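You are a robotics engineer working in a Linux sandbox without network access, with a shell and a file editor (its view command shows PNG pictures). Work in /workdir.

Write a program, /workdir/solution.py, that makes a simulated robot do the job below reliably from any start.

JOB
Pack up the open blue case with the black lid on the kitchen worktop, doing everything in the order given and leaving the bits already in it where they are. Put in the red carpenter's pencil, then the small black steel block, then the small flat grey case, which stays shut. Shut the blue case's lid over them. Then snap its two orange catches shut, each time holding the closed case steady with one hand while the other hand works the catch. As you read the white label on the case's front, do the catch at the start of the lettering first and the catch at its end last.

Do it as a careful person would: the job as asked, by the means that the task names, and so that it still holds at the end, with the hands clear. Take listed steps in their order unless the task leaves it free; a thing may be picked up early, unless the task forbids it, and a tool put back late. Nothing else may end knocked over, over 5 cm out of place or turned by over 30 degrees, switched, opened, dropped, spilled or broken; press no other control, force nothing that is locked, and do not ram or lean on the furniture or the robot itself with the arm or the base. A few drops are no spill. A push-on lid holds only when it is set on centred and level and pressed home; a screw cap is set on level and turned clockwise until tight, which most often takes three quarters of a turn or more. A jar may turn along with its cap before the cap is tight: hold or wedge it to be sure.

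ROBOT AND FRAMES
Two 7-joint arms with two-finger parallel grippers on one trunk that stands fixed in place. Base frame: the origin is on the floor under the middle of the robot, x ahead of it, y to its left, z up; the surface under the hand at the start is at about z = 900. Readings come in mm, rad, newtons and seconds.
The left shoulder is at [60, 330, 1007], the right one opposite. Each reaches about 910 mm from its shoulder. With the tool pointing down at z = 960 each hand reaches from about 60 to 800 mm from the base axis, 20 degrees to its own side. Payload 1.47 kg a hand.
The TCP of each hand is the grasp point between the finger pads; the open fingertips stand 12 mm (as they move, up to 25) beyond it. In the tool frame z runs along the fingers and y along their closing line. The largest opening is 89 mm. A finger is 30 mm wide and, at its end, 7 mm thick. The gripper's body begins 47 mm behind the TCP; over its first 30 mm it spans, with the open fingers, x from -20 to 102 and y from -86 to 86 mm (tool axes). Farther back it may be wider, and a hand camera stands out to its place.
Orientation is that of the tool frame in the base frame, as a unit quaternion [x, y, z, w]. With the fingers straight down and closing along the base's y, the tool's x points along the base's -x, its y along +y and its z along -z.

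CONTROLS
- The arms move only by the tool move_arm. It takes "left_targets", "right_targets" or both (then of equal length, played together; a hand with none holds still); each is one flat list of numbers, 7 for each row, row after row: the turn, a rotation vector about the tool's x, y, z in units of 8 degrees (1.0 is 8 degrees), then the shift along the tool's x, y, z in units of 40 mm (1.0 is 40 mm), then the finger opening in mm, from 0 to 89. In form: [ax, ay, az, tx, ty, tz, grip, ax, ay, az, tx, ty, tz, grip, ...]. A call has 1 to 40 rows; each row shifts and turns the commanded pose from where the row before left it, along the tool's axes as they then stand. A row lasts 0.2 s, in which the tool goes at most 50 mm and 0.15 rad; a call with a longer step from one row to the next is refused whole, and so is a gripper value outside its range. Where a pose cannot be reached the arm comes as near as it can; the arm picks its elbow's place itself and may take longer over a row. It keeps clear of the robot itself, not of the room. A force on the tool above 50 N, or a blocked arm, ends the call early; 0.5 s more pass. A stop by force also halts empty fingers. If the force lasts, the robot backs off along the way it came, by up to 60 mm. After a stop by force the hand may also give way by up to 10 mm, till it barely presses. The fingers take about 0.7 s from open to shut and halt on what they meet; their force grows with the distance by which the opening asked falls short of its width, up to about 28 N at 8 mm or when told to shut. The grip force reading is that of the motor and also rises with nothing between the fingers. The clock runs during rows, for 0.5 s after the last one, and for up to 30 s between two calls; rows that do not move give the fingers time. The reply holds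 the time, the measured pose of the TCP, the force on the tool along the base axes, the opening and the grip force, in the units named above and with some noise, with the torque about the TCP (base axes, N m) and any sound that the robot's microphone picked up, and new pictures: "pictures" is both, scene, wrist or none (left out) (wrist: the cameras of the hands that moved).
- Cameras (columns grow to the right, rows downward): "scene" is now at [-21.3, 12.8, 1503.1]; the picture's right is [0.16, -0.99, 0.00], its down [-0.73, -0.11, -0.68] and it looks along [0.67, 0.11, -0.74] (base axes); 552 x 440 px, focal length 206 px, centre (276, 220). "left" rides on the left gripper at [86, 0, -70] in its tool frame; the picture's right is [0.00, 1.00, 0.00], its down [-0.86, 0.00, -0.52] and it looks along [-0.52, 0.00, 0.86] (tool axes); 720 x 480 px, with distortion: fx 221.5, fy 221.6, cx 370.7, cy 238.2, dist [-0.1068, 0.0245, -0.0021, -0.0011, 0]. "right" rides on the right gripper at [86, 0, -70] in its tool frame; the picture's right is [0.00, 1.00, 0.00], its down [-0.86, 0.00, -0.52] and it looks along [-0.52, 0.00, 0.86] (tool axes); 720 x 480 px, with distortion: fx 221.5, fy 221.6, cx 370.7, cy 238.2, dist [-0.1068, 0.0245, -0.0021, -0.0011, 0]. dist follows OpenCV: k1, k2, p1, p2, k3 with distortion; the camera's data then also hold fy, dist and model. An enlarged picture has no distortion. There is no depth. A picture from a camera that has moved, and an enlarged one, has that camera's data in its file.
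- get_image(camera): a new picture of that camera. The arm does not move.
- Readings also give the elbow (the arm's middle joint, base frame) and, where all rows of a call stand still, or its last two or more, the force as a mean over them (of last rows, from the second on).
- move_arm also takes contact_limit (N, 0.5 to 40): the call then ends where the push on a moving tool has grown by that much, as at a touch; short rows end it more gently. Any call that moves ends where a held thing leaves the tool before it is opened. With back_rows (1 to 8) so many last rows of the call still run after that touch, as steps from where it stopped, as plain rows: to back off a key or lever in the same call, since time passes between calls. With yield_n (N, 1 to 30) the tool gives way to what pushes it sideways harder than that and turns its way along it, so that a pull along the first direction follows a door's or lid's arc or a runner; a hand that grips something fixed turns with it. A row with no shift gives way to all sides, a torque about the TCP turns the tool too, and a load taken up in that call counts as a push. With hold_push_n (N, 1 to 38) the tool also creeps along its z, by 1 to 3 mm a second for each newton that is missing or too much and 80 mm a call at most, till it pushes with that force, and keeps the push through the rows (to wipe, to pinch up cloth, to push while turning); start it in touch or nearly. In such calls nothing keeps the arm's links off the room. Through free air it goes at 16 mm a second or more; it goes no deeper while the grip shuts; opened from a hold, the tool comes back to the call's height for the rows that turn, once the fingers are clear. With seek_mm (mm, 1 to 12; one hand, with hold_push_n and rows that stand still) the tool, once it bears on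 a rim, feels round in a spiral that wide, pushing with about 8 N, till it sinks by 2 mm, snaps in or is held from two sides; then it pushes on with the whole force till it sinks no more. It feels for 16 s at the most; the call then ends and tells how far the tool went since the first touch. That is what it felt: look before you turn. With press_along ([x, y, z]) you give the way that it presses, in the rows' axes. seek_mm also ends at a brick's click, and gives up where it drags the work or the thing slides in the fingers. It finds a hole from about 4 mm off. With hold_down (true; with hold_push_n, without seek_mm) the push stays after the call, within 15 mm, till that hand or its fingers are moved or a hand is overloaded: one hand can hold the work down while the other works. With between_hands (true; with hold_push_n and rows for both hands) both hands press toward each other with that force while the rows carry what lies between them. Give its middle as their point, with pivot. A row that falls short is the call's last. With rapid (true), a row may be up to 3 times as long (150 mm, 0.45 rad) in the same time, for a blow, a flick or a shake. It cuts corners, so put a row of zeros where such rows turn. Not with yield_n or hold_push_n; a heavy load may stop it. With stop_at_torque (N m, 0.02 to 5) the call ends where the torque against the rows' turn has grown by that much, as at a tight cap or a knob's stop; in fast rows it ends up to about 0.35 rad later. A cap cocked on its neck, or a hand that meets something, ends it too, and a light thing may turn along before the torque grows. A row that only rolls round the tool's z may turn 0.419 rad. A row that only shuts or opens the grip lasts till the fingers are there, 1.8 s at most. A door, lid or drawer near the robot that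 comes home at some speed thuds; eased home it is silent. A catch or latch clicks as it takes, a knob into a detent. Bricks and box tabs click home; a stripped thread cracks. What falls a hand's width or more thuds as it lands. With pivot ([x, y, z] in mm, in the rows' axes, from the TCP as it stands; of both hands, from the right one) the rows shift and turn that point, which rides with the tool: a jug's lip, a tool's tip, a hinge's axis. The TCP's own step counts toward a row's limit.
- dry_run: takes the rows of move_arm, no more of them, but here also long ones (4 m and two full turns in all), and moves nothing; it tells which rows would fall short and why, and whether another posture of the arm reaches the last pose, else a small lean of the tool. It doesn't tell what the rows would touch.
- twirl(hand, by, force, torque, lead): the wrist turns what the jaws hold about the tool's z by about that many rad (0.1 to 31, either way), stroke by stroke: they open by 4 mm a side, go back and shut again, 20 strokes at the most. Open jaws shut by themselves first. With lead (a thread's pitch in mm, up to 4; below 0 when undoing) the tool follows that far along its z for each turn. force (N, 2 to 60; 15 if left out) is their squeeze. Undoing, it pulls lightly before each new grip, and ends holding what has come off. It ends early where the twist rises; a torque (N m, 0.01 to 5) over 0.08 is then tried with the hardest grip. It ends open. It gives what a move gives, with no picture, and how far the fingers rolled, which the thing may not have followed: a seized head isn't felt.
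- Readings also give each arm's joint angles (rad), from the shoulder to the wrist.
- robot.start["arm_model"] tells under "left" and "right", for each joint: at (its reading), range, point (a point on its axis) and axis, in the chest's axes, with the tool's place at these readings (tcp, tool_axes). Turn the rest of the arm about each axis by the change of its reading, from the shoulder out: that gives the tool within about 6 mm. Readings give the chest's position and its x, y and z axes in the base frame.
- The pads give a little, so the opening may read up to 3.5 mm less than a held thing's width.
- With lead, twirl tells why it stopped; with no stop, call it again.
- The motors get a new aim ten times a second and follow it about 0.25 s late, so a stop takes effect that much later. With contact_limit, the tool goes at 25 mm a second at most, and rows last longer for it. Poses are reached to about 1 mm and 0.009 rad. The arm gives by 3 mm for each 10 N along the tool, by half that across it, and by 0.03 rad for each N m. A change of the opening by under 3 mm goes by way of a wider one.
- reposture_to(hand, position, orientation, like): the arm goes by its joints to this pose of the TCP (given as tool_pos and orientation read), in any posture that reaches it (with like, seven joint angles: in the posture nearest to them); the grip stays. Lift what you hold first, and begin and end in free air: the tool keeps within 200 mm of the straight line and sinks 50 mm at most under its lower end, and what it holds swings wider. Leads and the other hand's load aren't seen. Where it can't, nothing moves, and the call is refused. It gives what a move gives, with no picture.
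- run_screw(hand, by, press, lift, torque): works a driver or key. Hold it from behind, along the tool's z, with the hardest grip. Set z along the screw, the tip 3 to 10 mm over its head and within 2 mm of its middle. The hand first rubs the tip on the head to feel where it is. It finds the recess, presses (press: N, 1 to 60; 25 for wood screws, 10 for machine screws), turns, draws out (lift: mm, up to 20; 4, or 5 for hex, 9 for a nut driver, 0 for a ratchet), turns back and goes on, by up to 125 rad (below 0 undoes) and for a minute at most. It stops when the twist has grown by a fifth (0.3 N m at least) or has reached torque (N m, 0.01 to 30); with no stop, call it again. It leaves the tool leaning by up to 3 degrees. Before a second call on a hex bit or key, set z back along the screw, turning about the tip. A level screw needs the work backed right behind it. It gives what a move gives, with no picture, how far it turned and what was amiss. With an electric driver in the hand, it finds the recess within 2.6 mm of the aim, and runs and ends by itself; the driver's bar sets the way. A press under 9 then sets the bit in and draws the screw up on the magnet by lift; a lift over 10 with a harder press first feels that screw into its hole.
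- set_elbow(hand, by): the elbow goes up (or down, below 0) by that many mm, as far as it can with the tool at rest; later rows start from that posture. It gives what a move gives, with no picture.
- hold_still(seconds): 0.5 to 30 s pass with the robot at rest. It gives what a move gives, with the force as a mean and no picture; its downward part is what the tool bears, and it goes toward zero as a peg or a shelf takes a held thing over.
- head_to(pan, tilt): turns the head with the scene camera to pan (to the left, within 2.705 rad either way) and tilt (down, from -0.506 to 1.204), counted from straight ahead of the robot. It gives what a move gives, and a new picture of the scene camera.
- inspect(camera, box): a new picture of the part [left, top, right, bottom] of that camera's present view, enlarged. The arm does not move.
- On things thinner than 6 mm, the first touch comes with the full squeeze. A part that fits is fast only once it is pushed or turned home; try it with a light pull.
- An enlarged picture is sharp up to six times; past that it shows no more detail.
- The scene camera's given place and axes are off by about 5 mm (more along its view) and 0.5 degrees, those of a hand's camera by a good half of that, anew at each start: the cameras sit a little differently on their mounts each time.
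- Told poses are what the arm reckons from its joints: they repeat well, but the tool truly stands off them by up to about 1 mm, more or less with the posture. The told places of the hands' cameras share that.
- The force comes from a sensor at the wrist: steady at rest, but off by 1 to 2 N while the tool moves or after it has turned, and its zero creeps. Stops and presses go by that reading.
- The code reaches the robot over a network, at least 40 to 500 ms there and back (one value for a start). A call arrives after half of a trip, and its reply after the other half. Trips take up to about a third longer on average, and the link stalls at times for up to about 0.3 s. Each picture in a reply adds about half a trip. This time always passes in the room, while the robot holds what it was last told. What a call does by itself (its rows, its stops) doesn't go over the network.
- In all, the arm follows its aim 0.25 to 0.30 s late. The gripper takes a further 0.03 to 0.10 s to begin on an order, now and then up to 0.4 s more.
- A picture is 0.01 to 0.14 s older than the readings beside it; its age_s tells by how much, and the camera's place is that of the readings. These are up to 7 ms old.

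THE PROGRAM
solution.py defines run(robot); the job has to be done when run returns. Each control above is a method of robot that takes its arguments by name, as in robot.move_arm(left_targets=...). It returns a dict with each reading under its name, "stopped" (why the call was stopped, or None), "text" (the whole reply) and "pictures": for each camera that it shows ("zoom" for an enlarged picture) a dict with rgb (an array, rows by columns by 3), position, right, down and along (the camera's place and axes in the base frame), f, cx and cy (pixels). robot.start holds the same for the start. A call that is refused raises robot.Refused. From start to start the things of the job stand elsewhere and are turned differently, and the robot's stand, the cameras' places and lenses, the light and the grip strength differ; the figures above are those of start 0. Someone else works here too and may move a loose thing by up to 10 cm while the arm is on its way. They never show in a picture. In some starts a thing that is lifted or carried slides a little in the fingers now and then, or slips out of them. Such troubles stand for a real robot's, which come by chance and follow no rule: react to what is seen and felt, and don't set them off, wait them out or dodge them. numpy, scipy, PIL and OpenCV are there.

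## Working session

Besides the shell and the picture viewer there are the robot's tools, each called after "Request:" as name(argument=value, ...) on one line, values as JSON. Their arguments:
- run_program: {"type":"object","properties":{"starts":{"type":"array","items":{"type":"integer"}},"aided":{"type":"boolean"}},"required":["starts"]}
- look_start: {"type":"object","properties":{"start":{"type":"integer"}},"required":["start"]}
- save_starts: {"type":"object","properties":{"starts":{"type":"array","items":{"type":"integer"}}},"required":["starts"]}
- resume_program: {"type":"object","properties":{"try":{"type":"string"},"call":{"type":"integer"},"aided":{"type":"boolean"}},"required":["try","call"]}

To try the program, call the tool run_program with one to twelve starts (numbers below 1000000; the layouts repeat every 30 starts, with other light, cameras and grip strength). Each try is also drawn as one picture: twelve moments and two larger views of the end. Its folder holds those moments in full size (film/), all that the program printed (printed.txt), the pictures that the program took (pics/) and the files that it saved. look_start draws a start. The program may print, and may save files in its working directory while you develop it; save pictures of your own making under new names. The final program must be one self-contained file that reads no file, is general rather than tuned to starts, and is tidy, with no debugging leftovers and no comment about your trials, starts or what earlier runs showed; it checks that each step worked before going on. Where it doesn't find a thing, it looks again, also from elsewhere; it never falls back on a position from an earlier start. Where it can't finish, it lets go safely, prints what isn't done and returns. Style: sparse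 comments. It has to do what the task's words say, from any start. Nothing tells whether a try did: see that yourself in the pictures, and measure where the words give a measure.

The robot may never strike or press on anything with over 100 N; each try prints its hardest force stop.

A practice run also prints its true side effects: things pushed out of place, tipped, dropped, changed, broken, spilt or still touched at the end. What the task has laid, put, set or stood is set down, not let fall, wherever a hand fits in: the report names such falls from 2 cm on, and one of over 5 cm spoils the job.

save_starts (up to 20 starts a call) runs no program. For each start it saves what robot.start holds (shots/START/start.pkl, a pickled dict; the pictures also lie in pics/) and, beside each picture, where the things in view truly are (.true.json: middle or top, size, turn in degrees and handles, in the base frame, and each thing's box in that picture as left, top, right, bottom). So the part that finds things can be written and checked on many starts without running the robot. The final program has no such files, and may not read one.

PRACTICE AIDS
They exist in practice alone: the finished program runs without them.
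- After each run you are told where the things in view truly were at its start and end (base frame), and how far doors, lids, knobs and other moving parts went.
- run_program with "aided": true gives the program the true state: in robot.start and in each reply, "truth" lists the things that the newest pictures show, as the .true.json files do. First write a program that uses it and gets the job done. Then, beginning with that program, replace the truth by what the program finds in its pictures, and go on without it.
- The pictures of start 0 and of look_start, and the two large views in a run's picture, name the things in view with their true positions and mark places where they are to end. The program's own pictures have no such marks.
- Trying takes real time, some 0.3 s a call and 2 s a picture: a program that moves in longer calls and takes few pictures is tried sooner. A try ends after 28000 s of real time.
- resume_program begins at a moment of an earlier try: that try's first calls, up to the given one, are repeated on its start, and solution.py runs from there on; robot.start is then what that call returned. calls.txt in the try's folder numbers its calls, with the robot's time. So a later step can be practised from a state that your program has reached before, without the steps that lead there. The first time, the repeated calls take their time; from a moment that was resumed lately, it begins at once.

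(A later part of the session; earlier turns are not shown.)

```bash
cd /workdir && ls -la . src dev runs && cat dev/mk.sh && wc -l src/*.py && cat src/a_geo.py src/b_things.py
```

```text
.:
total 84
drwxr-xr-x  8 agent agent  4096 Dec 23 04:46 .
drwxr-xr-x 22 root  root   4096 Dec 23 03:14 ..
drwxr-xr-x  2 agent agent  4096 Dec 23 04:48 dev
drwxr-xr-x  2 agent agent  4096 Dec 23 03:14 pics
drwxr-xr-x 15 agent agent  4096 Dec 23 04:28 runs
drwxr-xr-x 32 agent agent  4096 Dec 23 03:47 shots
-rw-r--r--  1 agent agent 49828 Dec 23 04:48 solution.py
drwxr-xr-x  2 agent agent  4096 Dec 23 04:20 src
drwxr-xr-x  3 agent agent  4096 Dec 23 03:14 start0

dev:
total 12792
drwxr-xr-x 2 agent agent    4096 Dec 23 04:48 .
drwxr-xr-x 8 agent agent    4096 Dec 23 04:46 ..
-rw-r--r-- 1 agent agent    2993 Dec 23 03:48 base.py
-rw-r--r-- 1 agent agent      45 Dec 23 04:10 build.sh
-rw-r--r-- 1 agent agent    2144 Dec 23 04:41 data.py
-rw-r--r-- 1 agent agent    1072 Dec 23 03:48 e1.py
-rw-r--r-- 1 agent agent    1121 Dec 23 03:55 e2.py
-rw-r--r-- 1 agent agent    1153 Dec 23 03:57 e3.py
-rw-r--r-- 1 agent agent    3181 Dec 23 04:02 e4.py
-rw-r--r-- 1 agent agent    1328 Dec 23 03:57 grid.py
-rw-r--r-- 1 agent agent    1571 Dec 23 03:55 kin.py
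-rw-r--r-- 1 agent agent    4564 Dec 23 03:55 lib0.py
-rw-r--r-- 1 agent agent 1020178 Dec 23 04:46 m.png
-rw-r--r-- 1 agent agent 2071185 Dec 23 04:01 m2.png
-rw-r--r-- 1 agent agent     220 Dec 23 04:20 mk.sh
-rw-r--r-- 1 agent agent     845 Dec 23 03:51 mont.py
-rw-r--r-- 1 agent agent    1356 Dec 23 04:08 ov.py
-rw-r--r-- 1 agent agent   33046 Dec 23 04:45 rows.pkl
-rw-r--r-- 1 agent agent 3904584 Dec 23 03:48 sc0.png
-rw-r--r-- 1 agent agent 3920886 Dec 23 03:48 sc1.png
-rw-r--r-- 1 agent agent 1968396 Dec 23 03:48 sc2.png
-rw-r--r-- 1 agent agent   46380 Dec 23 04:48 sol.py
-rw-r--r-- 1 agent agent    1019 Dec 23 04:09 t1.py
-rw-r--r-- 1 agent agent    1326 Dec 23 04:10 t2.py
-rw-r--r-- 1 agent agent    1147 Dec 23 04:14 t3.py
-rw-r--r-- 1 agent agent     802 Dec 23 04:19 t4.py
-rw-r--r-- 1 agent agent     530 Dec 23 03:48 tab.py
-rw-r--r-- 1 agent agent     955 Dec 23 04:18 top.py
-rw-r--r-- 1 agent agent     627 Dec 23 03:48 truth.py
-rw-r--r-- 1 agent agent     314 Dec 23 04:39 v1.py
-rw-r--r-- 1 agent agent    1042 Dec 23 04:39 v2.py
-rw-r--r-- 1 agent agent     789 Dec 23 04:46 v3.py
-rw-r--r-- 1 agent agent    1193 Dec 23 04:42 v4.py
-rw-r--r-- 1 agent agent    1254 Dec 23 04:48 v5.py

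runs:
total 60
drwxr-xr-x 15 agent agent 4096 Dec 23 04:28 .
drwxr-xr-x  8 agent agent 4096 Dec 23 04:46 ..
drwxr-xr-x  3 agent agent 4096 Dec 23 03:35 002_start1
drwxr-xr-x  4 agent agent 4096 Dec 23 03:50 004_start0
drwxr-xr-x  4 agent agent 4096 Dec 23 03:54 005_start0
drwxr-xr-x  4 agent agent 4096 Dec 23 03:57 006_start0
drwxr-xr-x  4 agent agent 4096 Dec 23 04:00 007_start0
drwxr-xr-x  4 agent agent 4096 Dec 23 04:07 008_start0
drwxr-xr-x  4 agent agent 4096 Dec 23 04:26 009_start0
drwxr-xr-x  4 agent agent 4096 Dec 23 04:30 010_start15
drwxr-xr-x  4 agent agent 4096 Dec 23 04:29 010_start16
drwxr-xr-x  4 agent agent 4096 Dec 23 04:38 010_start2
drwxr-xr-x  4 agent agent 4096 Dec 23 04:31 010_start23
drwxr-xr-x  4 agent agent 4096 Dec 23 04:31 010_start28
drwxr-xr-x  4 agent agent 4096 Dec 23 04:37 010_start9

src:
total 68
drwxr-xr-x 2 agent agent  4096 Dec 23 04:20 .
drwxr-xr-x 8 agent agent  4096 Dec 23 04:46 ..
-rw-r--r-- 1 agent agent  3970 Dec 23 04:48 a_geo.py
-rw-r--r-- 1 agent agent  1585 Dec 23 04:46 b_things.py
-rw-r--r-- 1 agent agent 15468 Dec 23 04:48 c_see.py
-rw-r--r-- 1 agent agent 12380 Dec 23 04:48 d_plan.py
-rw-r--r-- 1 agent agent  2291 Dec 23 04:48 e_rig.py
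-rw-r--r-- 1 agent agent 10686 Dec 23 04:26 f_job.py
-rw-r--r-- 1 agent agent  3448 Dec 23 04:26 z_dev.py
cd /workdir; cat src/[a-y]_*.py > dev/sol.py; cat src/[a-z]_*.py > solution.py
if [ "$1" = stub ]; then sed -i 's/^STUB = False/STUB = True/' solution.py; fi
python3 -c "import ast;ast.parse(open('solution.py').read())"
  145 src/a_geo.py
   41 src/b_things.py
  288 src/c_see.py
  248 src/d_plan.py
   54 src/e_rig.py
  242 src/f_job.py
   83 src/z_dev.py
 1101 total
"""Packs the pencil, the steel block and the grey case into the blue case, shuts its lid and snaps its catches.

Lengths are in mm and angles in rad. A pose is a 4 x 4 matrix in the base frame.
"""
import heapq
import itertools
from functools import lru_cache

import cv2
import numpy as np
from scipy.ndimage import gaussian_filter1d, map_coordinates, median_filter
from scipy.spatial.transform import Rotation

DEG = np.pi / 180
X, Y, Z = np.eye(3)
TABLE = 900.0
SIDE = {"left": 1, "right": -1}
WIDE = 89


class Failed(Exception):
    """A step could not be done."""


# Geometry

def unit(v):
    return np.asarray(v, float) / np.linalg.norm(v)


def wrap(angle):
    return (angle + np.pi) % (2 * np.pi) - np.pi


def shift(x, y, z):
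    pose = np.eye(4)
    pose[:3, 3] = x, y, z
    return pose


def turn(vector):
    pose = np.eye(4)
    pose[:3, :3] = cv2.Rodrigues(np.asarray(vector, float))[0]
    return pose


def swing(a, b):
    """The shortest turn from direction a to direction b."""
    axis = np.cross(a, b)
    return axis / (np.linalg.norm(axis) + 1e-12) * np.arctan2(np.linalg.norm(axis), a @ b)


def rotvec(pose):
    return Rotation.from_matrix(pose[:3, :3]).as_rotvec()


def flat(x, y, yaw, z=TABLE):
    return shift(x, y, z) @ turn(Z * yaw)


def yaw_of(pose):
    return np.arctan2(pose[1, 0], pose[0, 0])


def apply(pose, points):
    return np.asarray(points, float) @ pose[:3, :3].T + pose[:3, 3]


def inverse(pose):
    return np.linalg.inv(pose)


def apart(a, b):
    return np.linalg.norm(a[:3, 3] - b[:3, 3])


def lifted(pose, by):
    return shift(0, 0, by) @ pose


@lru_cache(maxsize=None)
def box_surface(size, spacing):
    axes = [np.linspace(-0.5, 0.5, int(np.ceil(s / spacing)) + 1) for s in size]
    grid = np.stack(np.meshgrid(*axes), -1).reshape(-1, 3)
    return grid[np.abs(grid).max(1) > 0.499] * size


class Box:
    def __init__(self, pose, size):
        self.pose, self.size = pose, np.abs(np.array(size, float))
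        self.centre = pose[:3, 3]

    def moved(self, pose):
        return Box(pose @ self.pose, self.size)

    def grown(self, by):
        return Box(self.pose, self.size + 2 * np.asarray(by))

    def points(self, spacing=1e6):
        return apply(self.pose, box_surface(tuple(self.size), spacing))

    def distance(self, points):
        d = np.abs((points - self.centre) @ self.pose[:3, :3]) - self.size / 2
        return np.linalg.norm(np.maximum(d, 0), axis=-1) + np.minimum(d.max(-1), 0)


def span(x, y, z):
    low, high = np.array([x, y, z], float).T
    return Box(shift(*(low + high) / 2), high - low)


def strut(a, b, width, depth):
    a, b = np.array(a, float), np.array(b, float)
    return Box(shift(*(a + b) / 2) @ turn(swing(Z, b - a)), (width, depth, np.linalg.norm(b - a)))


# The hand, in its tool frame

def tip(gap):
    """How far the fingertips stand beyond the TCP."""
    return np.sqrt(55 ** 2 - (gap / 2 - 9.5) ** 2) - 30


def fingers(gap):
    g, t = gap / 2, tip(gap)
    return [part for s in (1, -1) for part in (span((-16, 16), (s * g, s * (g + 7)), (t - 41, t)),
                                               span((-8, 8), (s * (g + 7), s * (g + 14)), (t - 44, t - 9)))]


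def gripper(gap):
    g, t = gap / 2, tip(gap)
    y, z = (np.interp(gap, [0, 25, 45, 76, 89], v) for v in ([52, 63, 70, 79, 83], [-44, -50, -55, -67, -74]))
    parts = fingers(gap) + [span((-26, 33), (-52, 52), (-90, -48)), span((-38, 38), (-52, 52), (-160, -90))]
    for s in (1, -1):
        parts += [strut((0, s * (g + 10), t - 42), (0, s * 20, -76), 28, 15),
                  strut((0, s * (g + 12), t - 47), (0, s * y, z), 16, 17),
                  strut((0, s * y, z), (0, s * 40, -90), 16, 15)]
    return parts


@lru_cache(maxsize=None)
def hand_points(gap):
    camera = [strut((86, 0, -70), (102, 0, -96), 30, 30), strut((36, 0, -125), (86, 0, -95), 12, 12)]
    return np.vstack([b.points(6 if i < 4 else 10) for i, b in enumerate(gripper(gap) + camera)])


# The things. The blue case's frame lies under its middle, with x toward the hinge; its label reads from +y to -y.

SIZES = {"pencil": [(150, 13, 8)],
         "steel block": [(35, 20, 18), (20, 18, 35)],
         "grey case": [(110, 70, 31)]}
FLOOR, RIM, INNER = 5, 70, np.array([106, 146])
SHELL = span((-110, 110), (-150, 150), (0, RIM - 4))
SHUT_CASE = span((-110, 110), (-150, 150), (0, 78))
BIT = span((-41, -25), (-11, 11), (0, 22)), span((-25, 41), (-5, 5), (0, 12))
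WALLS = [wall for s in (1, -1) for wall in (span((s * 106, s * 110), (-150, 150), (0, RIM)),
                                            span((-110, 110), (s * 146, s * 150), (0, RIM)))]
LID_TOP, TAB_END = 80, 236
CATCH_Y = {"left": 96, "right": -96}
LID_OPEN, CATCH_OPEN = 95 * DEG, 45 * DEG
WORKTOP = span((200, 1100), (-1000, 1000), (TABLE - 100, TABLE))
CUPBOARD = span((540, 1100), (-1000, 1000), (TABLE + 470, TABLE + 900))


def bulk(name, box):
    """The box with room for the pencil's point."""
    return box.grown((20 * (name == "pencil"), 0, 0))


def lid_frame(angle):
    return shift(110, 0, 74) @ turn(Y * angle)


def catch_frame(side, angle):
    return shift(-115, CATCH_Y[side], 48) @ turn(-Y * angle)


def lid_parts(case, angle):
    parts = span((-220, 0), (-150, 150), (0, 6)), span((-TAB_END, -220), (-30, 30), (0, 6))
    return [part.moved(case @ lid_frame(angle)) for part in parts]


def catch_parts(case, side, angle):
    parts = span((-4, 0), (-18, 18), (0, 38)), span((-4, 15), (-18, 18), (34, 38))
    return [part.moved(case @ catch_frame(side, angle)) for part in parts]
```

```bash
cd /workdir && cat src/c_see.py
```

```text
# Seeing

ORANGE = 0.45


class View:
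    """A picture freed of distortion, as colour ratios that hardly change with the light."""

    def __init__(self, picture, offset=0.0):
        rgb, f = np.asarray(picture["rgb"], np.float32), picture["f"]
        self.K = np.array([[f, 0, picture["cx"]], [0, picture.get("fy", f), picture["cy"]], [0, 0, 1]], float)
        self.hidden = np.zeros(rgb.shape[:2], bool)
        if picture.get("dist") is not None:
            lens, (h, w) = self.K.copy(), rgb.shape[:2]
            self.K[:2, 2] += 40, 30
            u, v = cv2.initUndistortRectifyMap(lens, np.array(picture["dist"], float), None, self.K,
                                               (w + 80, h + 60), cv2.CV_32FC1)
            rgb = cv2.remap(rgb, u, v, cv2.INTER_LINEAR, borderMode=cv2.BORDER_REPLICATE)
            self.hidden = (u < 1) | (v < 1) | (u > w - 2) | (v > h - 2)
        self.eye = np.array(picture["position"], float) + offset
        self.axes = np.array([picture["right"], picture["down"], picture["along"]], float)
        self.log = np.log(cv2.GaussianBlur(rgb, (0, 0), 0.8) + 6)
        r, g, b = np.moveaxis(self.log, -1, 0)
        self.dark, self.blue, self.red = -(r + g + b) / 3, b - r, r - g

    def depth(self, points):
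        return (points - self.eye) @ self.axes[2]

    def project(self, points):
        p = (points - self.eye) @ self.axes.T @ self.K.T
        return p[..., :2] / np.maximum(p[..., 2:], 1e-3)

    def scale(self, point):
        """Pixels for each mm at this point."""
        return self.K[0, 0] / max(self.depth(point), 20)

    def on_level(self, pixels, z):
        rays = np.c_[pixels, np.ones(len(pixels))] @ inverse(self.K).T @ self.axes
        return self.eye + rays * (z - self.eye[2]) / np.minimum(rays[:, 2:], -1e-3)

    def cover(self, boxes):
        mask = np.zeros(self.hidden.shape, np.uint8)
        for box in boxes:
            points = box.points(12)
            points = points[self.depth(points) > 5]
            if len(points):
                cv2.fillConvexPoly(mask, cv2.convexHull(self.project(points).round().astype(np.int32)), 1)
        return mask > 0


def sample(image, pixels):
    return map_coordinates(image, [pixels[..., 1], pixels[..., 0]], order=1, mode="nearest")


def masked(mask, pixels):
    return map_coordinates(mask, [pixels[..., 1], pixels[..., 0]], order=0, cval=1)


def outline(view, box):
    """Points of a box's outline in its own frame, and their outward normals in the picture."""
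    eye, half = apply(inverse(box.pose), view.eye), box.size / 2
    points, normals = [np.zeros((0, 3))], [np.zeros((0, 2))]
    for i, sj, sk in itertools.product(range(3), (1, -1), (1, -1)):
        j, k = (i + 1) % 3, (i + 2) % 3
        if (sj * eye[j] > half[j]) == (sk * eye[k] > half[k]):
            continue
        n = int(np.clip(box.size[i] * view.scale(box.centre) / 2, 2, 120))
        edge = np.zeros((n, 3))
        edge[:, i], edge[:, j], edge[:, k] = (np.arange(n) + 0.5 - n / 2) / n * 1.8 * half[i], sj * half[j], sk * half[k]
        plane = np.cross(edge[0] - eye, np.eye(3)[i])
        plane *= np.sign(plane @ edge[0])
        points.append(edge)
        normals.append(np.tile(unit((view.axes @ box.pose[:3, :3] @ plane)[:2]), (n, 1)))
    return np.vstack(points), np.vstack(normals)


class Fit:
    """Adjusts x until the outline of the boxes shape(x) lies where the image falls off outward.

    The search narrows from reach (mm). seen is the share of the outline that is in view, match the share of that
    which lies on an edge, and contrast the typical height of that edge.
    """

    def __init__(self, view, image, shape, x, reach, hidden, least=0.12):
        self.x, self.seen, self.match, self.contrast = np.array(x, float), 0.0, 0.0, 0.0
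        for narrow in (1, 1, 0.6, 0.4, 0.25, 0.15):
            self.boxes = shape(self.x)
            scale = view.scale(self.boxes[0].centre)
            local, normals = zip(*(outline(view, box) for box in self.boxes))

            def pixels(values):
                return np.vstack([view.project(apply(box.pose, p)) for box, p in zip(shape(values), local)])

            at, normals = pixels(self.x), np.vstack(normals)
            use = ~masked(hidden, at) & ~masked(hidden, at + 2 * normals)
            if use.sum() < 8:
                self.match = 0.0
                return
            at, normals = at[use], normals[use]
            width = np.clip(max(reach * narrow, 2) * scale, 3, 60)
            steps = np.arange(-width - 2, width + 2.1, 0.5)
            across = at[:, None] + steps[:, None] * normals[:, None]
            profile = gaussian_filter1d(sample(image, across), 1.0, axis=1)
            fall = np.where(masked(hidden, across[:, 4:-4]), 0, profile[:, 2:-6] - profile[:, 6:-2])
            best = (fall * (1 - 0.3 * (steps[4:-4] / width) ** 2)).argmax(1)
            rows = np.arange(len(at))
            miss, height = steps[4:-4][best], profile[rows, best] - profile[rows, best + 8]
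            J = np.array([((pixels(self.x + d)[use] - at) * normals).sum(1) / 1e-3 for d in np.eye(len(x)) * 1e-3]).T
            damping = np.diag(1e-3 * (J ** 2).sum(0) + 0.05 * scale ** 2)
            step = np.zeros(len(x))
            for spread in (1, 0.5, 0.3, 0.2):
                weight = np.clip(height / least - 0.5, 0, 1) / (1 + ((miss - J @ step) / (spread * width)) ** 2)
                step = np.linalg.solve(J.T * weight @ J + damping, J.T * weight @ miss)
            self.x = self.x + step
            on_edge = (np.abs(miss - J @ step) < 0.8 + 1.5 * scale) & (height > least)
            self.seen, self.match, self.contrast = use.mean(), on_edge.mean(), np.median(height)
        self.boxes = shape(self.x)


def rectangle(points):
    """Middle, length, width and direction of the least rectangle round the points."""
    middle, (a, b), angle = cv2.minAreaRect(points[:, :2].astype(np.float32))
    return np.array(middle), max(a, b), min(a, b), (angle + 90 * (b > a)) * DEG


def blobs(view, mask, z):
    """The rectangles, at height z, of those patches of the mask that lie within the arms' range."""
    contours = cv2.findContours(mask.astype(np.uint8), cv2.RETR_LIST, cv2.CHAIN_APPROX_SIMPLE)[0]
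    found = [rectangle(view.on_level(contour[:, 0], z)) for contour in contours if cv2.contourArea(contour) >= 15]
    return [blob for blob in found if 200 < blob[0][0] < 950 and abs(blob[0][1]) < 850]


def camera_offset(view, tool, gap):
    """How far a hand's camera sits off its told place, in tool axes, from where it shows the open fingers."""
    pads = [pad.grown([-0.3, 0, -0.5]) for pad in fingers(gap)[::2]]
    hidden = view.hidden | view.cover([part.grown(2).moved(tool) for part in gripper(gap)[4:]])
    fit = Fit(view, view.dark, lambda x: [pad.moved(tool @ shift(*-x)) for pad in pads], [0, 0, 0], 6, hidden)
    return fit.x, fit.match


def fit_case(view, guess, reach, shut):
    hidden = view.hidden | (cv2.dilate(view.red, np.ones((7, 7))) > ORANGE)
    image, body = (view.dark + 1.5 * view.blue, SHUT_CASE) if shut else (view.blue, SHELL)
    return Fit(view, image, lambda x: [body.moved(flat(*x))], guess, reach, hidden, least=0.15)


def find_case(view, last, shut):
    """The pose of the blue case, or None."""
    if last is not None:
        fit = fit_case(view, [*last[:2, 3], yaw_of(last)], 10, shut)
        if fit.match > 0.65 and fit.seen > 0.3:
            return flat(*fit.x)
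    if shut:
        catches = [middle for middle, length, width, _ in blobs(view, view.red > ORANGE, TABLE + RIM)
                   if 30 < length < 90 and width > 15]
        guesses = [[*(a + b) / 2 + 125 * unit([b[1] - a[1], a[0] - b[0]]), np.arctan2(a[0] - b[0], b[1] - a[1])]
                   for a, b in itertools.permutations(catches, 2) if 150 < b[1] - a[1] < 220]
    else:
        mask = cv2.morphologyEx(((view.blue > 0.5) & ~view.hidden).astype(np.uint8), cv2.MORPH_OPEN, np.ones((3, 3)))
        guesses = [[*middle, yaw] for middle, length, width, _ in blobs(view, mask, TABLE + 55)
                   if length > 220 and width > 150 for yaw in (0, -0.3, 0.3)]
    fits = [fit_case(view, guess, 40, shut) for guess in guesses]
    if fits:
        fit = fit_case(view, max(fits, key=lambda f: f.match * f.seen).x, 8, shut)
        if fit.match > 0.65 and fit.seen > 0.5:
            return flat(*fit.x)
    return None


def catch_angle(view, case, side):
    orange, angles = view.red > ORANGE, np.arange(0, 81, 5) * DEG
    near = view.cover([span((-170, -80), (CATCH_Y[side] - 30, CATCH_Y[side] + 30), (45, 90)).moved(case)]) & ~view.hidden
    covers = [view.cover(catch_parts(case, side, angle)) for angle in angles]
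    overlap = [(cover & orange & near).sum() / (((cover | orange) & near).sum() + 1) for cover in covers]
    if max(overlap) < 0.4:
        raise Failed(f"the {side} catch was not seen")
    return angles[np.argmax(overlap)]


def floor_plan(view, image, case, height):
    """A grid of 1 mm over the inside of the case at this height, and the image's values there."""
    axes = [np.arange(-half, half + 1.0) for half in INNER - 8]
    grid = np.stack(np.meshgrid(*axes, [height], indexing="ij"), -1)[:, :, 0]
    return grid, sample(image, view.project(apply(case, grid)))


def find_bits(view, case):
    """Boxes, in the case's frame, round the dark heads and the bright shanks of the bits."""
    grid, image = floor_plan(view, view.log[..., 2], case, FLOOR + 11)
    image = np.clip(image - cv2.resize(median_filter(image[::4, ::4], 13), image.shape[::-1]), -0.4, 0.4)
    patch = grid[:91, :91] - grid[45, 45] + 6 * Z
    yaws, scores, boxes = np.arange(0, 360, 3) * DEG, [], []
    for yaw in yaws:
        head, shank = (part.moved(turn(Z * yaw)).distance(patch) for part in BIT)
        pattern = np.select([head < 0, shank < -1, (shank > 1) & (shank < 6)], [-1, 1, -0.4])
        scores.append(cv2.filter2D(image, -1, pattern / np.abs(pattern).sum(), borderType=cv2.BORDER_CONSTANT))
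    best, turns = np.max(scores, 0), np.argmax(scores, 0)
    while best.max() > 0.13:
        cell = np.unravel_index(best.argmax(), best.shape)
        pose = flat(*grid[cell][:2], yaws[turns[cell]], FLOOR)
        head, shank = (part.moved(pose) for part in BIT)
        boxes += [head, shank]
        best[(Box(pose, (160, 50, 50)).distance(grid) < 0) | (head.distance(grid) < 34)] = 0
    return boxes


def find_inside(view, case, name, contents):
    """The box of the named thing in the case's frame, if it lies in there, or None."""
    size = SIZES[name][0]
    shade = {"pencil": view.red, "steel block": -view.log[..., 2], "grey case": -view.blue}[name]
    grid, image = floor_plan(view, shade, case, FLOOR + size[2])
    mask = image - np.percentile(image, 40) > {"pencil": 0.55, "steel block": 0.35, "grey case": 0.25}[name]
    for box in contents * (name == "steel block"):
        mask &= box.grown([3, 3, 50]).distance(grid) > 0
    mask = cv2.morphologyEx(mask.astype(np.uint8), cv2.MORPH_OPEN, np.ones((size[1] // 2,) * 2), borderValue=0)
    patch = max(cv2.findContours(mask, cv2.RETR_EXTERNAL, cv2.CHAIN_APPROX_SIMPLE)[0], key=cv2.contourArea, default=None)
    find_inside.info = 0 if patch is None else cv2.contourArea(patch) / size[0] / size[1]
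    if patch is None or cv2.contourArea(patch) < 0.35 * size[0] * size[1]:
        return None
    middle, _, _, yaw = rectangle(grid[patch[:, 0, 1], patch[:, 0, 0]])
    column = Box(flat(*middle, yaw, 0), (size[0] - 8, size[1] - 8, 200))
    level = max([FLOOR] + [box.points()[:, 2].max() for box in contents if column.distance(box.points(4)).min() < 0])
    return Box(lifted(column.pose, level + size[2] / 2), size)


def fit_thing(view, name, size, guess, hidden):
    """A score from 0 to 1 for the named thing lying near the guessed x, y and yaw, and its box."""
    fit = Fit(view, view.red if name == "pencil" else view.dark, lambda x: [Box(flat(*x, TABLE + size[2] / 2), size)],
              guess, 4 + size[1] / 6, hidden, least=0.25 if name == "steel block" else 0.1)
    box = fit.boxes[0]
    if fit.match < 0.65 or fit.seen < 0.55:
        return 0, None
    inside = view.cover([box.grown(-2)]) & ~hidden
    around = view.cover([box.grown([20, 20, 0])]) & ~view.cover([box.grown([10, 10, 0])]) & ~hidden
    if not inside.any() or not around.any():
        return 0, None
    ground = np.median(view.log[around], 0)
    r, g, b = np.median(view.log[inside], 0) - ground
    clutter = np.percentile(np.abs(view.log[around] - ground).max(1), 75)
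    box.info = np.round([fit.match, fit.seen, fit.contrast, r - g, g, b - g, clutter, size[2], view.scale(box.centre)], 2)
    alike = {"pencil": r - g > 0.3 and g - b < 0.5 * (r - g),
             "steel block": b < -0.6 and clutter < 0.3,
             "grey case": -1.0 < g < -0.2 and b - r > 0.04 and clutter < 0.45}[name]
    return alike * fit.match * fit.seen ** 0.5 * np.clip(fit.contrast, 0, 1) ** 0.25 / (1 + clutter), box


def find_thing(view, name, hidden, last):
    """The box of the named thing where it lies on the worktop, or None."""
    image = cv2.GaussianBlur(view.red if name == "pencil" else view.dark, (0, 0), 0.8)
    cuts = (0.4, 0.6) if name == "pencil" else np.arange(*np.percentile(image, [10, 99.99]), 0.1)
    guesses, tried = [(size, [*last.centre[:2], yaw_of(last.pose)]) for size in SIZES[name] if last], []
    for cut, size in itertools.product(cuts, SIZES[name]):
        for middle, length, width, yaw in blobs(view, (image > cut) & ~hidden, TABLE + 0.7 * size[2]):
            slack = 10 + size[2] * np.linalg.norm(middle - view.eye[:2]) / (view.eye[2] - TABLE)
            key = np.r_[middle, length, size[2], 20 * np.cos(2 * yaw), 20 * np.sin(2 * yaw)]
            if not (0.55 * size[0] < length < 1.2 * size[0] + slack and 0.55 * size[1] < width < 1.1 * size[1] + slack) \
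                    or any(np.abs(key - other).max() < 6 for other in tried):
                continue
            tried.append(key)
            short = (size[0] - length) / 2
            starts = [(0, 0)] if name == "pencil" else [(0, 0), (0, 0.7), (0, -0.7), (0, np.pi / 2)]
            for along, spin in starts + [(short, 0), (-short, 0)] * int(abs(short) > 5):
                guesses.append((size, [*middle + along * np.array([np.cos(yaw), np.sin(yaw)]), yaw + spin]))
    fits = [fit_thing(view, name, size, guess, hidden) for size, guess in guesses]
    _, box = max([(0.3, None)] + fits, key=lambda fit: fit[0])
    return with_own_catch(view, box) if box and name == "grey case" else box


def with_own_catch(view, box):
    """The grey case's box, widened on the side where its catch stands out."""
    strips = [span((-5, 5), (side * 37, side * 40), (12, 13)).moved(box.pose) for side in (1, -1)]
    left, right = (np.median(sample(view.blue + view.dark / 2, view.project(strip.points(1)))) for strip in strips)
    wide = Box(box.pose @ shift(0, 3 * np.sign(left - right), 0), box.size + [0, 6, 0])
    wide.info = np.r_[box.info, left - right]
    return wide


def in_plain_view(view, box, hidden):
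    points = box.points(10)
    return np.linalg.norm(box.centre - view.eye) < 300 and masked(hidden, view.project(points)).mean() < 0.2


def is_bare(view, points):
    """Whether the worktop runs on unbroken along these points."""
    pixels = view.project(points)
    shade = gaussian_filter1d(sample(view.dark, pixels), 1.0)
    return not masked(view.hidden, pixels).any() and np.abs(shade[4:] - shade[:-4]).max() < 0.13
```

```bash
cd /workdir && cat src/d_plan.py src/e_rig.py
```

```text
# Planning

SHOULDER = {hand: np.array([60.0, 330 * side, 1007]) for hand, side in SIDE.items()}
DOWN = turn(X * np.pi)
WRIST, WRIST_OFFSET, FOREARM, UPPER_ARM = 247, 76, 351, 297
CARRY = 105
LOOK_DOWN = 31 * DEG
LOOKOUTS = (400, 420), (330, 200), (560, 440)


def aimed(point, heading, tilt):
    """Tool pose with the fingers down, leaning by tilt toward the heading, where the camera is."""
    return shift(*point) @ turn(Z * heading) @ DOWN @ turn(Y * tilt)


def lean_twist(hand, pose):
    """Splits an orientation into its lean from straight down and its twist, counted within the wrist's range."""
    lean = swing(-Z, pose[:3, 2])
    dx, dy, _ = pose[:3, 3] - SHOULDER[hand]
    bearing = np.arctan2(dy, dx)
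    return lean, bearing + wrap(yaw_of(turn(-lean) @ pose) - bearing)


def between(hand, a, b, step):
    """Poses from a (left out) to b."""
    ends = np.array([np.r_[p[:3, 3], np.hstack(lean_twist(hand, p))] for p in (a, b)])
    d = ends[1] - ends[0]
    n = int(max(np.linalg.norm(d[:3]) / step, np.linalg.norm(d[3:]) / min(0.1, step / 200))) + 1
    return [shift(*v[:3]) @ turn(v[3:6]) @ turn(Z * v[6]) @ DOWN for v in np.linspace(*ends, n + 1)[1:]]


def through(hand, poses, step):
    return [p for a, b in zip(poses, poses[1:]) for p in between(hand, a, b, step)]


def wrist_joint(hand, points, along):
    back = points - WRIST * along
    aside = SHOULDER[hand] - back
    aside = aside - (aside @ along)[..., None] * along
    return back + WRIST_OFFSET * aside / np.linalg.norm(aside, axis=-1, keepdims=True)


def spare_reach(hand, pose, points=None):
    """Above 0 where the arm easily reaches the pose, or these points in its orientation."""
    points = pose[:3, 3] if points is None else points
    stretch = np.linalg.norm(wrist_joint(hand, points, pose[:3, 2]) - SHOULDER[hand], axis=-1)
    d = points - SHOULDER[hand]
    twist = np.abs(wrap(lean_twist(hand, pose)[1] - np.arctan2(d[..., 1], d[..., 0]))) / DEG
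    return np.minimum(np.minimum(638 - stretch, stretch - 160), 135 - twist)


def clearance(hand, pose, gap, obstacles, held=None):
    """Least distance of the hand, its load, the wrist and the forearm from the obstacles."""
    along = pose[:3, 2]
    joint = wrist_joint(hand, pose[:3, 3], along)
    home, stretch = unit(SHOULDER[hand] - joint), np.linalg.norm(SHOULDER[hand] - joint)
    cos = np.clip((FOREARM ** 2 + stretch ** 2 - UPPER_ARM ** 2) / (2 * FOREARM * stretch), -1, 1)
    forearm = cos * home + np.sqrt(1 - cos ** 2) * unit(Z - home[2] * home)
    across = unit(np.cross(forearm, along))
    balls = [pose[:3, 3] - back * along for back in (200, WRIST)] + [joint + 170 * forearm]
    balls += [joint + a * forearm + s * b * across for a, b in ((0, 75), (85, 55)) for s in (-1, 0, 1)]
    points = hand_points(gap) if held is None else np.vstack([hand_points(gap), held.points(8)])
    points, balls = apply(pose, points), np.array(balls)
    return min(min(box.distance(points).min(), box.distance(balls).min() - 55) for box in obstacles)


def route(hand, a, b, gap, obstacles, held=None):
    """The poses by which the hand gets from a to b clear of the obstacles, searched on a lattice of shifts and turns."""

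    def margins(pose):
        return np.array([clearance(hand, pose, gap, obstacles, held), spare_reach(hand, pose)])

    def needed(pose):
        return np.min([[25, 0]] + [at_end + 0.1 * apart(pose, end) for end, at_end in ends], 0)

    def clear(p, q):
        poses = between(hand, p, q, 20)
        return all((margins(pose) >= needed(pose)).all() for pose in poses[2::5] + poses)

    def pose_at(cell):
        pose = straight[round(cell[3] / 3 * (len(straight) - 1))].copy()
        pose[:3, 3] = a[:3, 3] + 50 * np.array(cell[:3])
        return pose

    ends = [(end, margins(end) - [3, 10]) for end in (a, b)]
    straight = [a] + between(hand, a, b, 20)
    queue, known = [(0, [(0, 0, 0, 0)])], set()
    while queue and len(known) < 500:
        cells = heapq.heappop(queue)[1]
        way = [pose_at(cell) for cell in cells]
        if cells[-1] in known or len(way) > 1 and not clear(*way[-2:]):
            continue
        known.add(cells[-1])
        if clear(way[-1], b):
            way.append(b)
            for i in range(len(way) - 2, 0, -1):
                if clear(way[i - 1], way[i + 1]):
                    del way[i]
            return way[1:]
        for cell in cells[-1] + np.vstack([np.eye(4, dtype=int), -np.eye(4, dtype=int)]):
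            if 0 <= cell[3] <= 3:
                heapq.heappush(queue, (40 * len(cells) + apart(pose_at(cell), b), cells + [tuple(cell)]))
    raise Failed(f"there is no clear way for the {hand} hand")


class Grasp:
    """A way to take a thing: the tool pose, the opening before it, and the thing's box in the tool frame."""

    def __init__(self, thing, quarter, offset, tilt, play, height):
        self.width = thing.size[1 - quarter % 2]
        self.opening, self.on_surface = min(WIDE, round(self.width + play)), height < 2
        pose = thing.pose @ turn(Z * quarter * np.pi / 2) @ aimed([offset, 0, height / 2], 0, tilt * DEG)
        pose = pose @ shift(0, 0, (thing.size[2] - height) / 2 - tip(self.width))
        tips = np.vstack([pad.points() for gap in (self.opening, self.width) for pad in fingers(gap)])
        lowest = apply(pose, tips)[:, 2].min() + 2 * abs(np.sin(tilt * DEG))
        base = thing.centre[2] - thing.size[2] / 2
        self.pose = lifted(pose, base + height - lowest)
        self.near = self.pose @ shift(0, 0, -30)
        self.hover = lifted(self.near, 40)
        self.high = lifted(self.pose, TABLE + CARRY - base)
        self.held = thing.moved(inverse(self.pose))


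def grasp_choices(name):
    """(cost, arguments of Grasp), the plainest first."""
    ways = {"pencil": ((0, 2), (0, 14, -14, 28, -28, 42, -42), (0, 8, 16, 24, 32, -8), (20, 12), (1,)),
            "steel block": ((0, 1, 2, 3), (0,), (0, 8, 16, 24, 32, 40, -8), (22, 12), (2,)),
            "grey case": ((0, 2), (0, 8, -8), (0, 8, 16, 24, 32), (19,), (12,))}[name]
    return sorted((3 * (way[0] % 2) + abs(way[1]) / 5 + abs(way[2]) / 4 + 5 * (way[3] < 15), way)
                  for way in itertools.product(*ways))


CELL = 2.0
GRID = np.stack(np.meshgrid(*(np.arange(-h, h + 1, CELL) for h in INNER), indexing="ij"), -1)


def stamp(points):
    """The cells of the case's floor under the hull of these points."""
    mask = np.zeros(GRID.shape[:2], np.uint8)
    cells = ((points[:, :2] + INNER) / CELL)[:, ::-1]
    return cv2.fillConvexPoly(mask, cv2.convexHull(cells.round().astype(np.int32)), 1)


def best_spot(hand, name, held, release, case, contents):
    """Score and tool pose of the best place where the held thing lies level in the case, with room for the hand."""
    heights = np.full(GRID.shape[:2], FLOOR, np.uint8)
    for box in contents:
        heights = np.maximum(heights, stamp(box.points()) * np.uint8(round(box.points()[:, 2].max())))

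    def highest(points):
        return cv2.dilate(heights, stamp(points)).astype(float)

    def within(points, margin):
        return ((GRID + points[:, :2].max(0) < INNER - margin) & (GRID + points[:, :2].min(0) > margin - INNER)).all(-1)

    best = -np.inf, None
    length, width, height = held.size
    for quarter in range(4):
        thing = Box(flat(0, 0, quarter * np.pi / 2, height / 2), held.size)
        tool = thing.pose @ inverse(held.pose)
        rest = highest(bulk(name, thing).points())
        good = (rest + height < RIM - 6) & within(bulk(name, thing).points(), 2)
        for a, b in itertools.product((1, -1), repeat=2):
            corner = span((a * length / 12, a * length / 2.2), (b * width / 12, b * width / 2.2), (0, 1))
            good &= highest(corner.moved(thing.pose).points()) > rest - 2
        for part in fingers(release):
            points = part.moved(tool).points(4)
            for low, high in ((-9, 10), (10, 20), (20, 27), (27, 60)):
                layer = points[(points[:, 2] >= low) & (points[:, 2] < high)]
                if len(layer) and good.any():
                    good &= highest(layer) <= rest + max(0, layer[:, 2].min() - 3)
        points = apply(tool, hand_points(release))
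        for level in np.unique(rest[good]):
            good &= (rest != level) | within(points[points[:, 2] + level < RIM + 4], 2)
        good &= GRID[..., 0] + points[:, 0].max() < INNER[0] - 2
        room = CELL * cv2.distanceTransform(good.astype(np.uint8), cv2.DIST_L2, 5)
        above = apply(case, np.dstack([GRID, np.full_like(rest, CARRY)]) + tool[:3, 3])
        good &= (room > 2.5) & within(thing.points(), 12) & (spare_reach(hand, case @ tool, above) > 0)
        room = cv2.GaussianBlur(room, (3, 3), 0)
        score = np.minimum(room, 8) + room / 20 - (rest - FLOOR) * (0.4 if name == "grey case" else 1)
        score = np.where(good, score - np.linalg.norm(GRID - [-50, 50 * SIDE[hand]], axis=-1) / 200, -np.inf)
        cell = np.unravel_index(score.argmax(), score.shape)
        if score[cell] > best[0]:
            best = score[cell], case @ shift(*GRID[cell], rest[cell]) @ tool
    return best


def release_gap(name, width):
    return min(WIDE, round(width) + (14 if name == "grey case" else 6))


def plan_transfer(name, thing, case, contents, obstacles):
    """The hand and the grasp with which the thing is best taken and put in the case."""
    best, scores = (np.inf, None, None), {}
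    for hand, side in sorted(SIDE.items(), key=lambda item: -item[1] * (thing.centre[1] - case[1, 3])):
        for cost, way in grasp_choices(name):
            cost += 25 * (side * (thing.centre[1] - case[1, 3]) < 0)
            if cost >= best[0]:
                break
            grasp = Grasp(thing, *way)
            poses = grasp.pose, grasp.hover, grasp.high
            if min(spare_reach(hand, pose) for pose in poses) < 0:
                continue
            room = min(clearance(hand, pose, gap, obstacles)
                       for pose, gap in zip(poses, (grasp.opening, WIDE, grasp.opening)))
            cost += 3 * max(0, 10 - room)
            if room < 5 or cost >= best[0]:
                continue
            hold = hand, way[0] % 2, way[1], way[2]
            if hold not in scores:
                scores[hold], _ = best_spot(hand, name, grasp.held, release_gap(name, grasp.width), case, contents)
            score = scores[hold]
            cost += 2 * max(0, (0 if name == "grey case" else 4) - score)
            if cost < best[0]:
                best = cost, hand, grasp
                grasp.info = way, round(room, 1), round(score, 1), round(cost, 1)
    return best[1:]



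def plan_drag(name, thing, obstacles, view):
    """A hand, its pose on top of the thing, and the shift that slides the thing into the open."""
    top, outline_points = thing.centre + Z * thing.size[2] / 2, bulk(name, thing).points(8)

    def room(points):
        return min(box.distance(points).min() for box in obstacles)

    def worth(move):
        return min(room(top + move + np.outer((0, 80, 160), Z)), 100) - np.linalg.norm(move) / 10

    moves = [length * turn(Z * way)[:3, 0] for length in (30, 50, 70, 100) for way in np.arange(12) * 30 * DEG]
    for move in sorted((move for move in moves if worth(move) > worth(0 * X) + 10), key=worth, reverse=True):
        ahead = [top[0], top[1], TABLE] + np.outer(np.arange(np.linalg.norm(move) + 15 + thing.size[1] / 2), unit(move))
        ahead = ahead[~masked(view.cover([bulk(name, thing).grown(8)]), view.project(ahead))]
        swept = np.vstack([outline_points + share * move for share in np.linspace(0, 1, 12)])
        if room(swept) < min(8, room(outline_points) - 1) or len(ahead) > 4 and not is_bare(view, ahead):
            continue
        ways = []
        for hand, heading, tilt in itertools.product(SIDE, np.arange(24) * 15 * DEG, (0, 12, 24)):
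            pose = aimed(top, heading, tilt * DEG) @ shift(13 * (tilt > 0), 0, -tip(0))
            poses = pose, lifted(pose, 80), shift(*move) @ pose
            if min(spare_reach(hand, p) for p in poses) > 0:
                free = min(clearance(hand, p, 0, obstacles) for p in poses)
                ways += [(min(free, 14) - tilt / 4 + 3 * np.sign(SIDE[hand] * top[1]), hand, pose)] * int(free > 3)
        if ways:
            return *max(ways, key=lambda way: way[0])[1:], move
    raise Failed(f"no hand can get at the {name}")


# The robot

class Rig:
    def __init__(self, robot):
        self.robot, self.now, self.heard = robot, robot.start, ""
        self.opening = dict.fromkeys(SIDE, WIDE)
        self.offsets = {hand: [] for hand in SIDE}

    def pose(self, hand):
        return shift(*self.now[hand + "_tool_pos"]) @ turn(Rotation.from_quat(self.now[hand + "_orientation"]).as_rotvec())

    def gap(self, hand):
        return int(np.clip(round(self.now[hand + "_finger_gap"]), 0, WIDE))

    def miss(self, hand, pose):
        return apart(self.pose(hand), pose)

    def play(self, hand, steps, **options):
        """Runs the steps as rows, and tells whether all of them ran."""
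        rows = [[*rotvec(s) / (8 * DEG), *s[:3, 3] / 40, self.opening[hand]] for s in steps]
        self.heard = ""
        for i in range(0, len(rows), 40):
            self.now = self.robot.move_arm(**{hand + "_targets": np.ravel(rows[i:i + 40]).tolist()}, **options)
            self.heard += "".join(line for line in self.now["text"].splitlines() if line.startswith("heard"))
            if self.now["stopped"]:
                return False
        return True

    def move(self, hand, *poses, step=35, **options):
        path = [self.pose(hand)]
        path += through(hand, [*path, *poses], step)
        return self.play(hand, [inverse(a) @ b for a, b in zip(path, path[1:])], **options)

    def rest(self, hand, rows=5, **options):
        return self.play(hand, [np.eye(4)] * rows, **options)

    def grip(self, hand, opening):
        if opening != self.opening[hand]:
            self.opening[hand] = opening
            self.rest(hand, 2)

    def view(self, hand, calibrate=True):
        picture = self.robot.get_image(camera=hand)["pictures"][hand]
        tool, gap, offsets = self.pose(hand), self.gap(hand), self.offsets[hand]
        if calibrate and gap >= WIDE - 1:
            offset, match = camera_offset(View(picture), tool, gap)
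            if match > 0.72:
                offsets.append(offset)
        view = View(picture, tool[:3, :3] @ np.median(offsets or [np.zeros(3)], 0))
        view.hidden |= view.cover([part.grown(1.5 if side == hand else 5).moved(self.pose(side))
                                   for side in SIDE for part in gripper(self.gap(side))])
        return view
```

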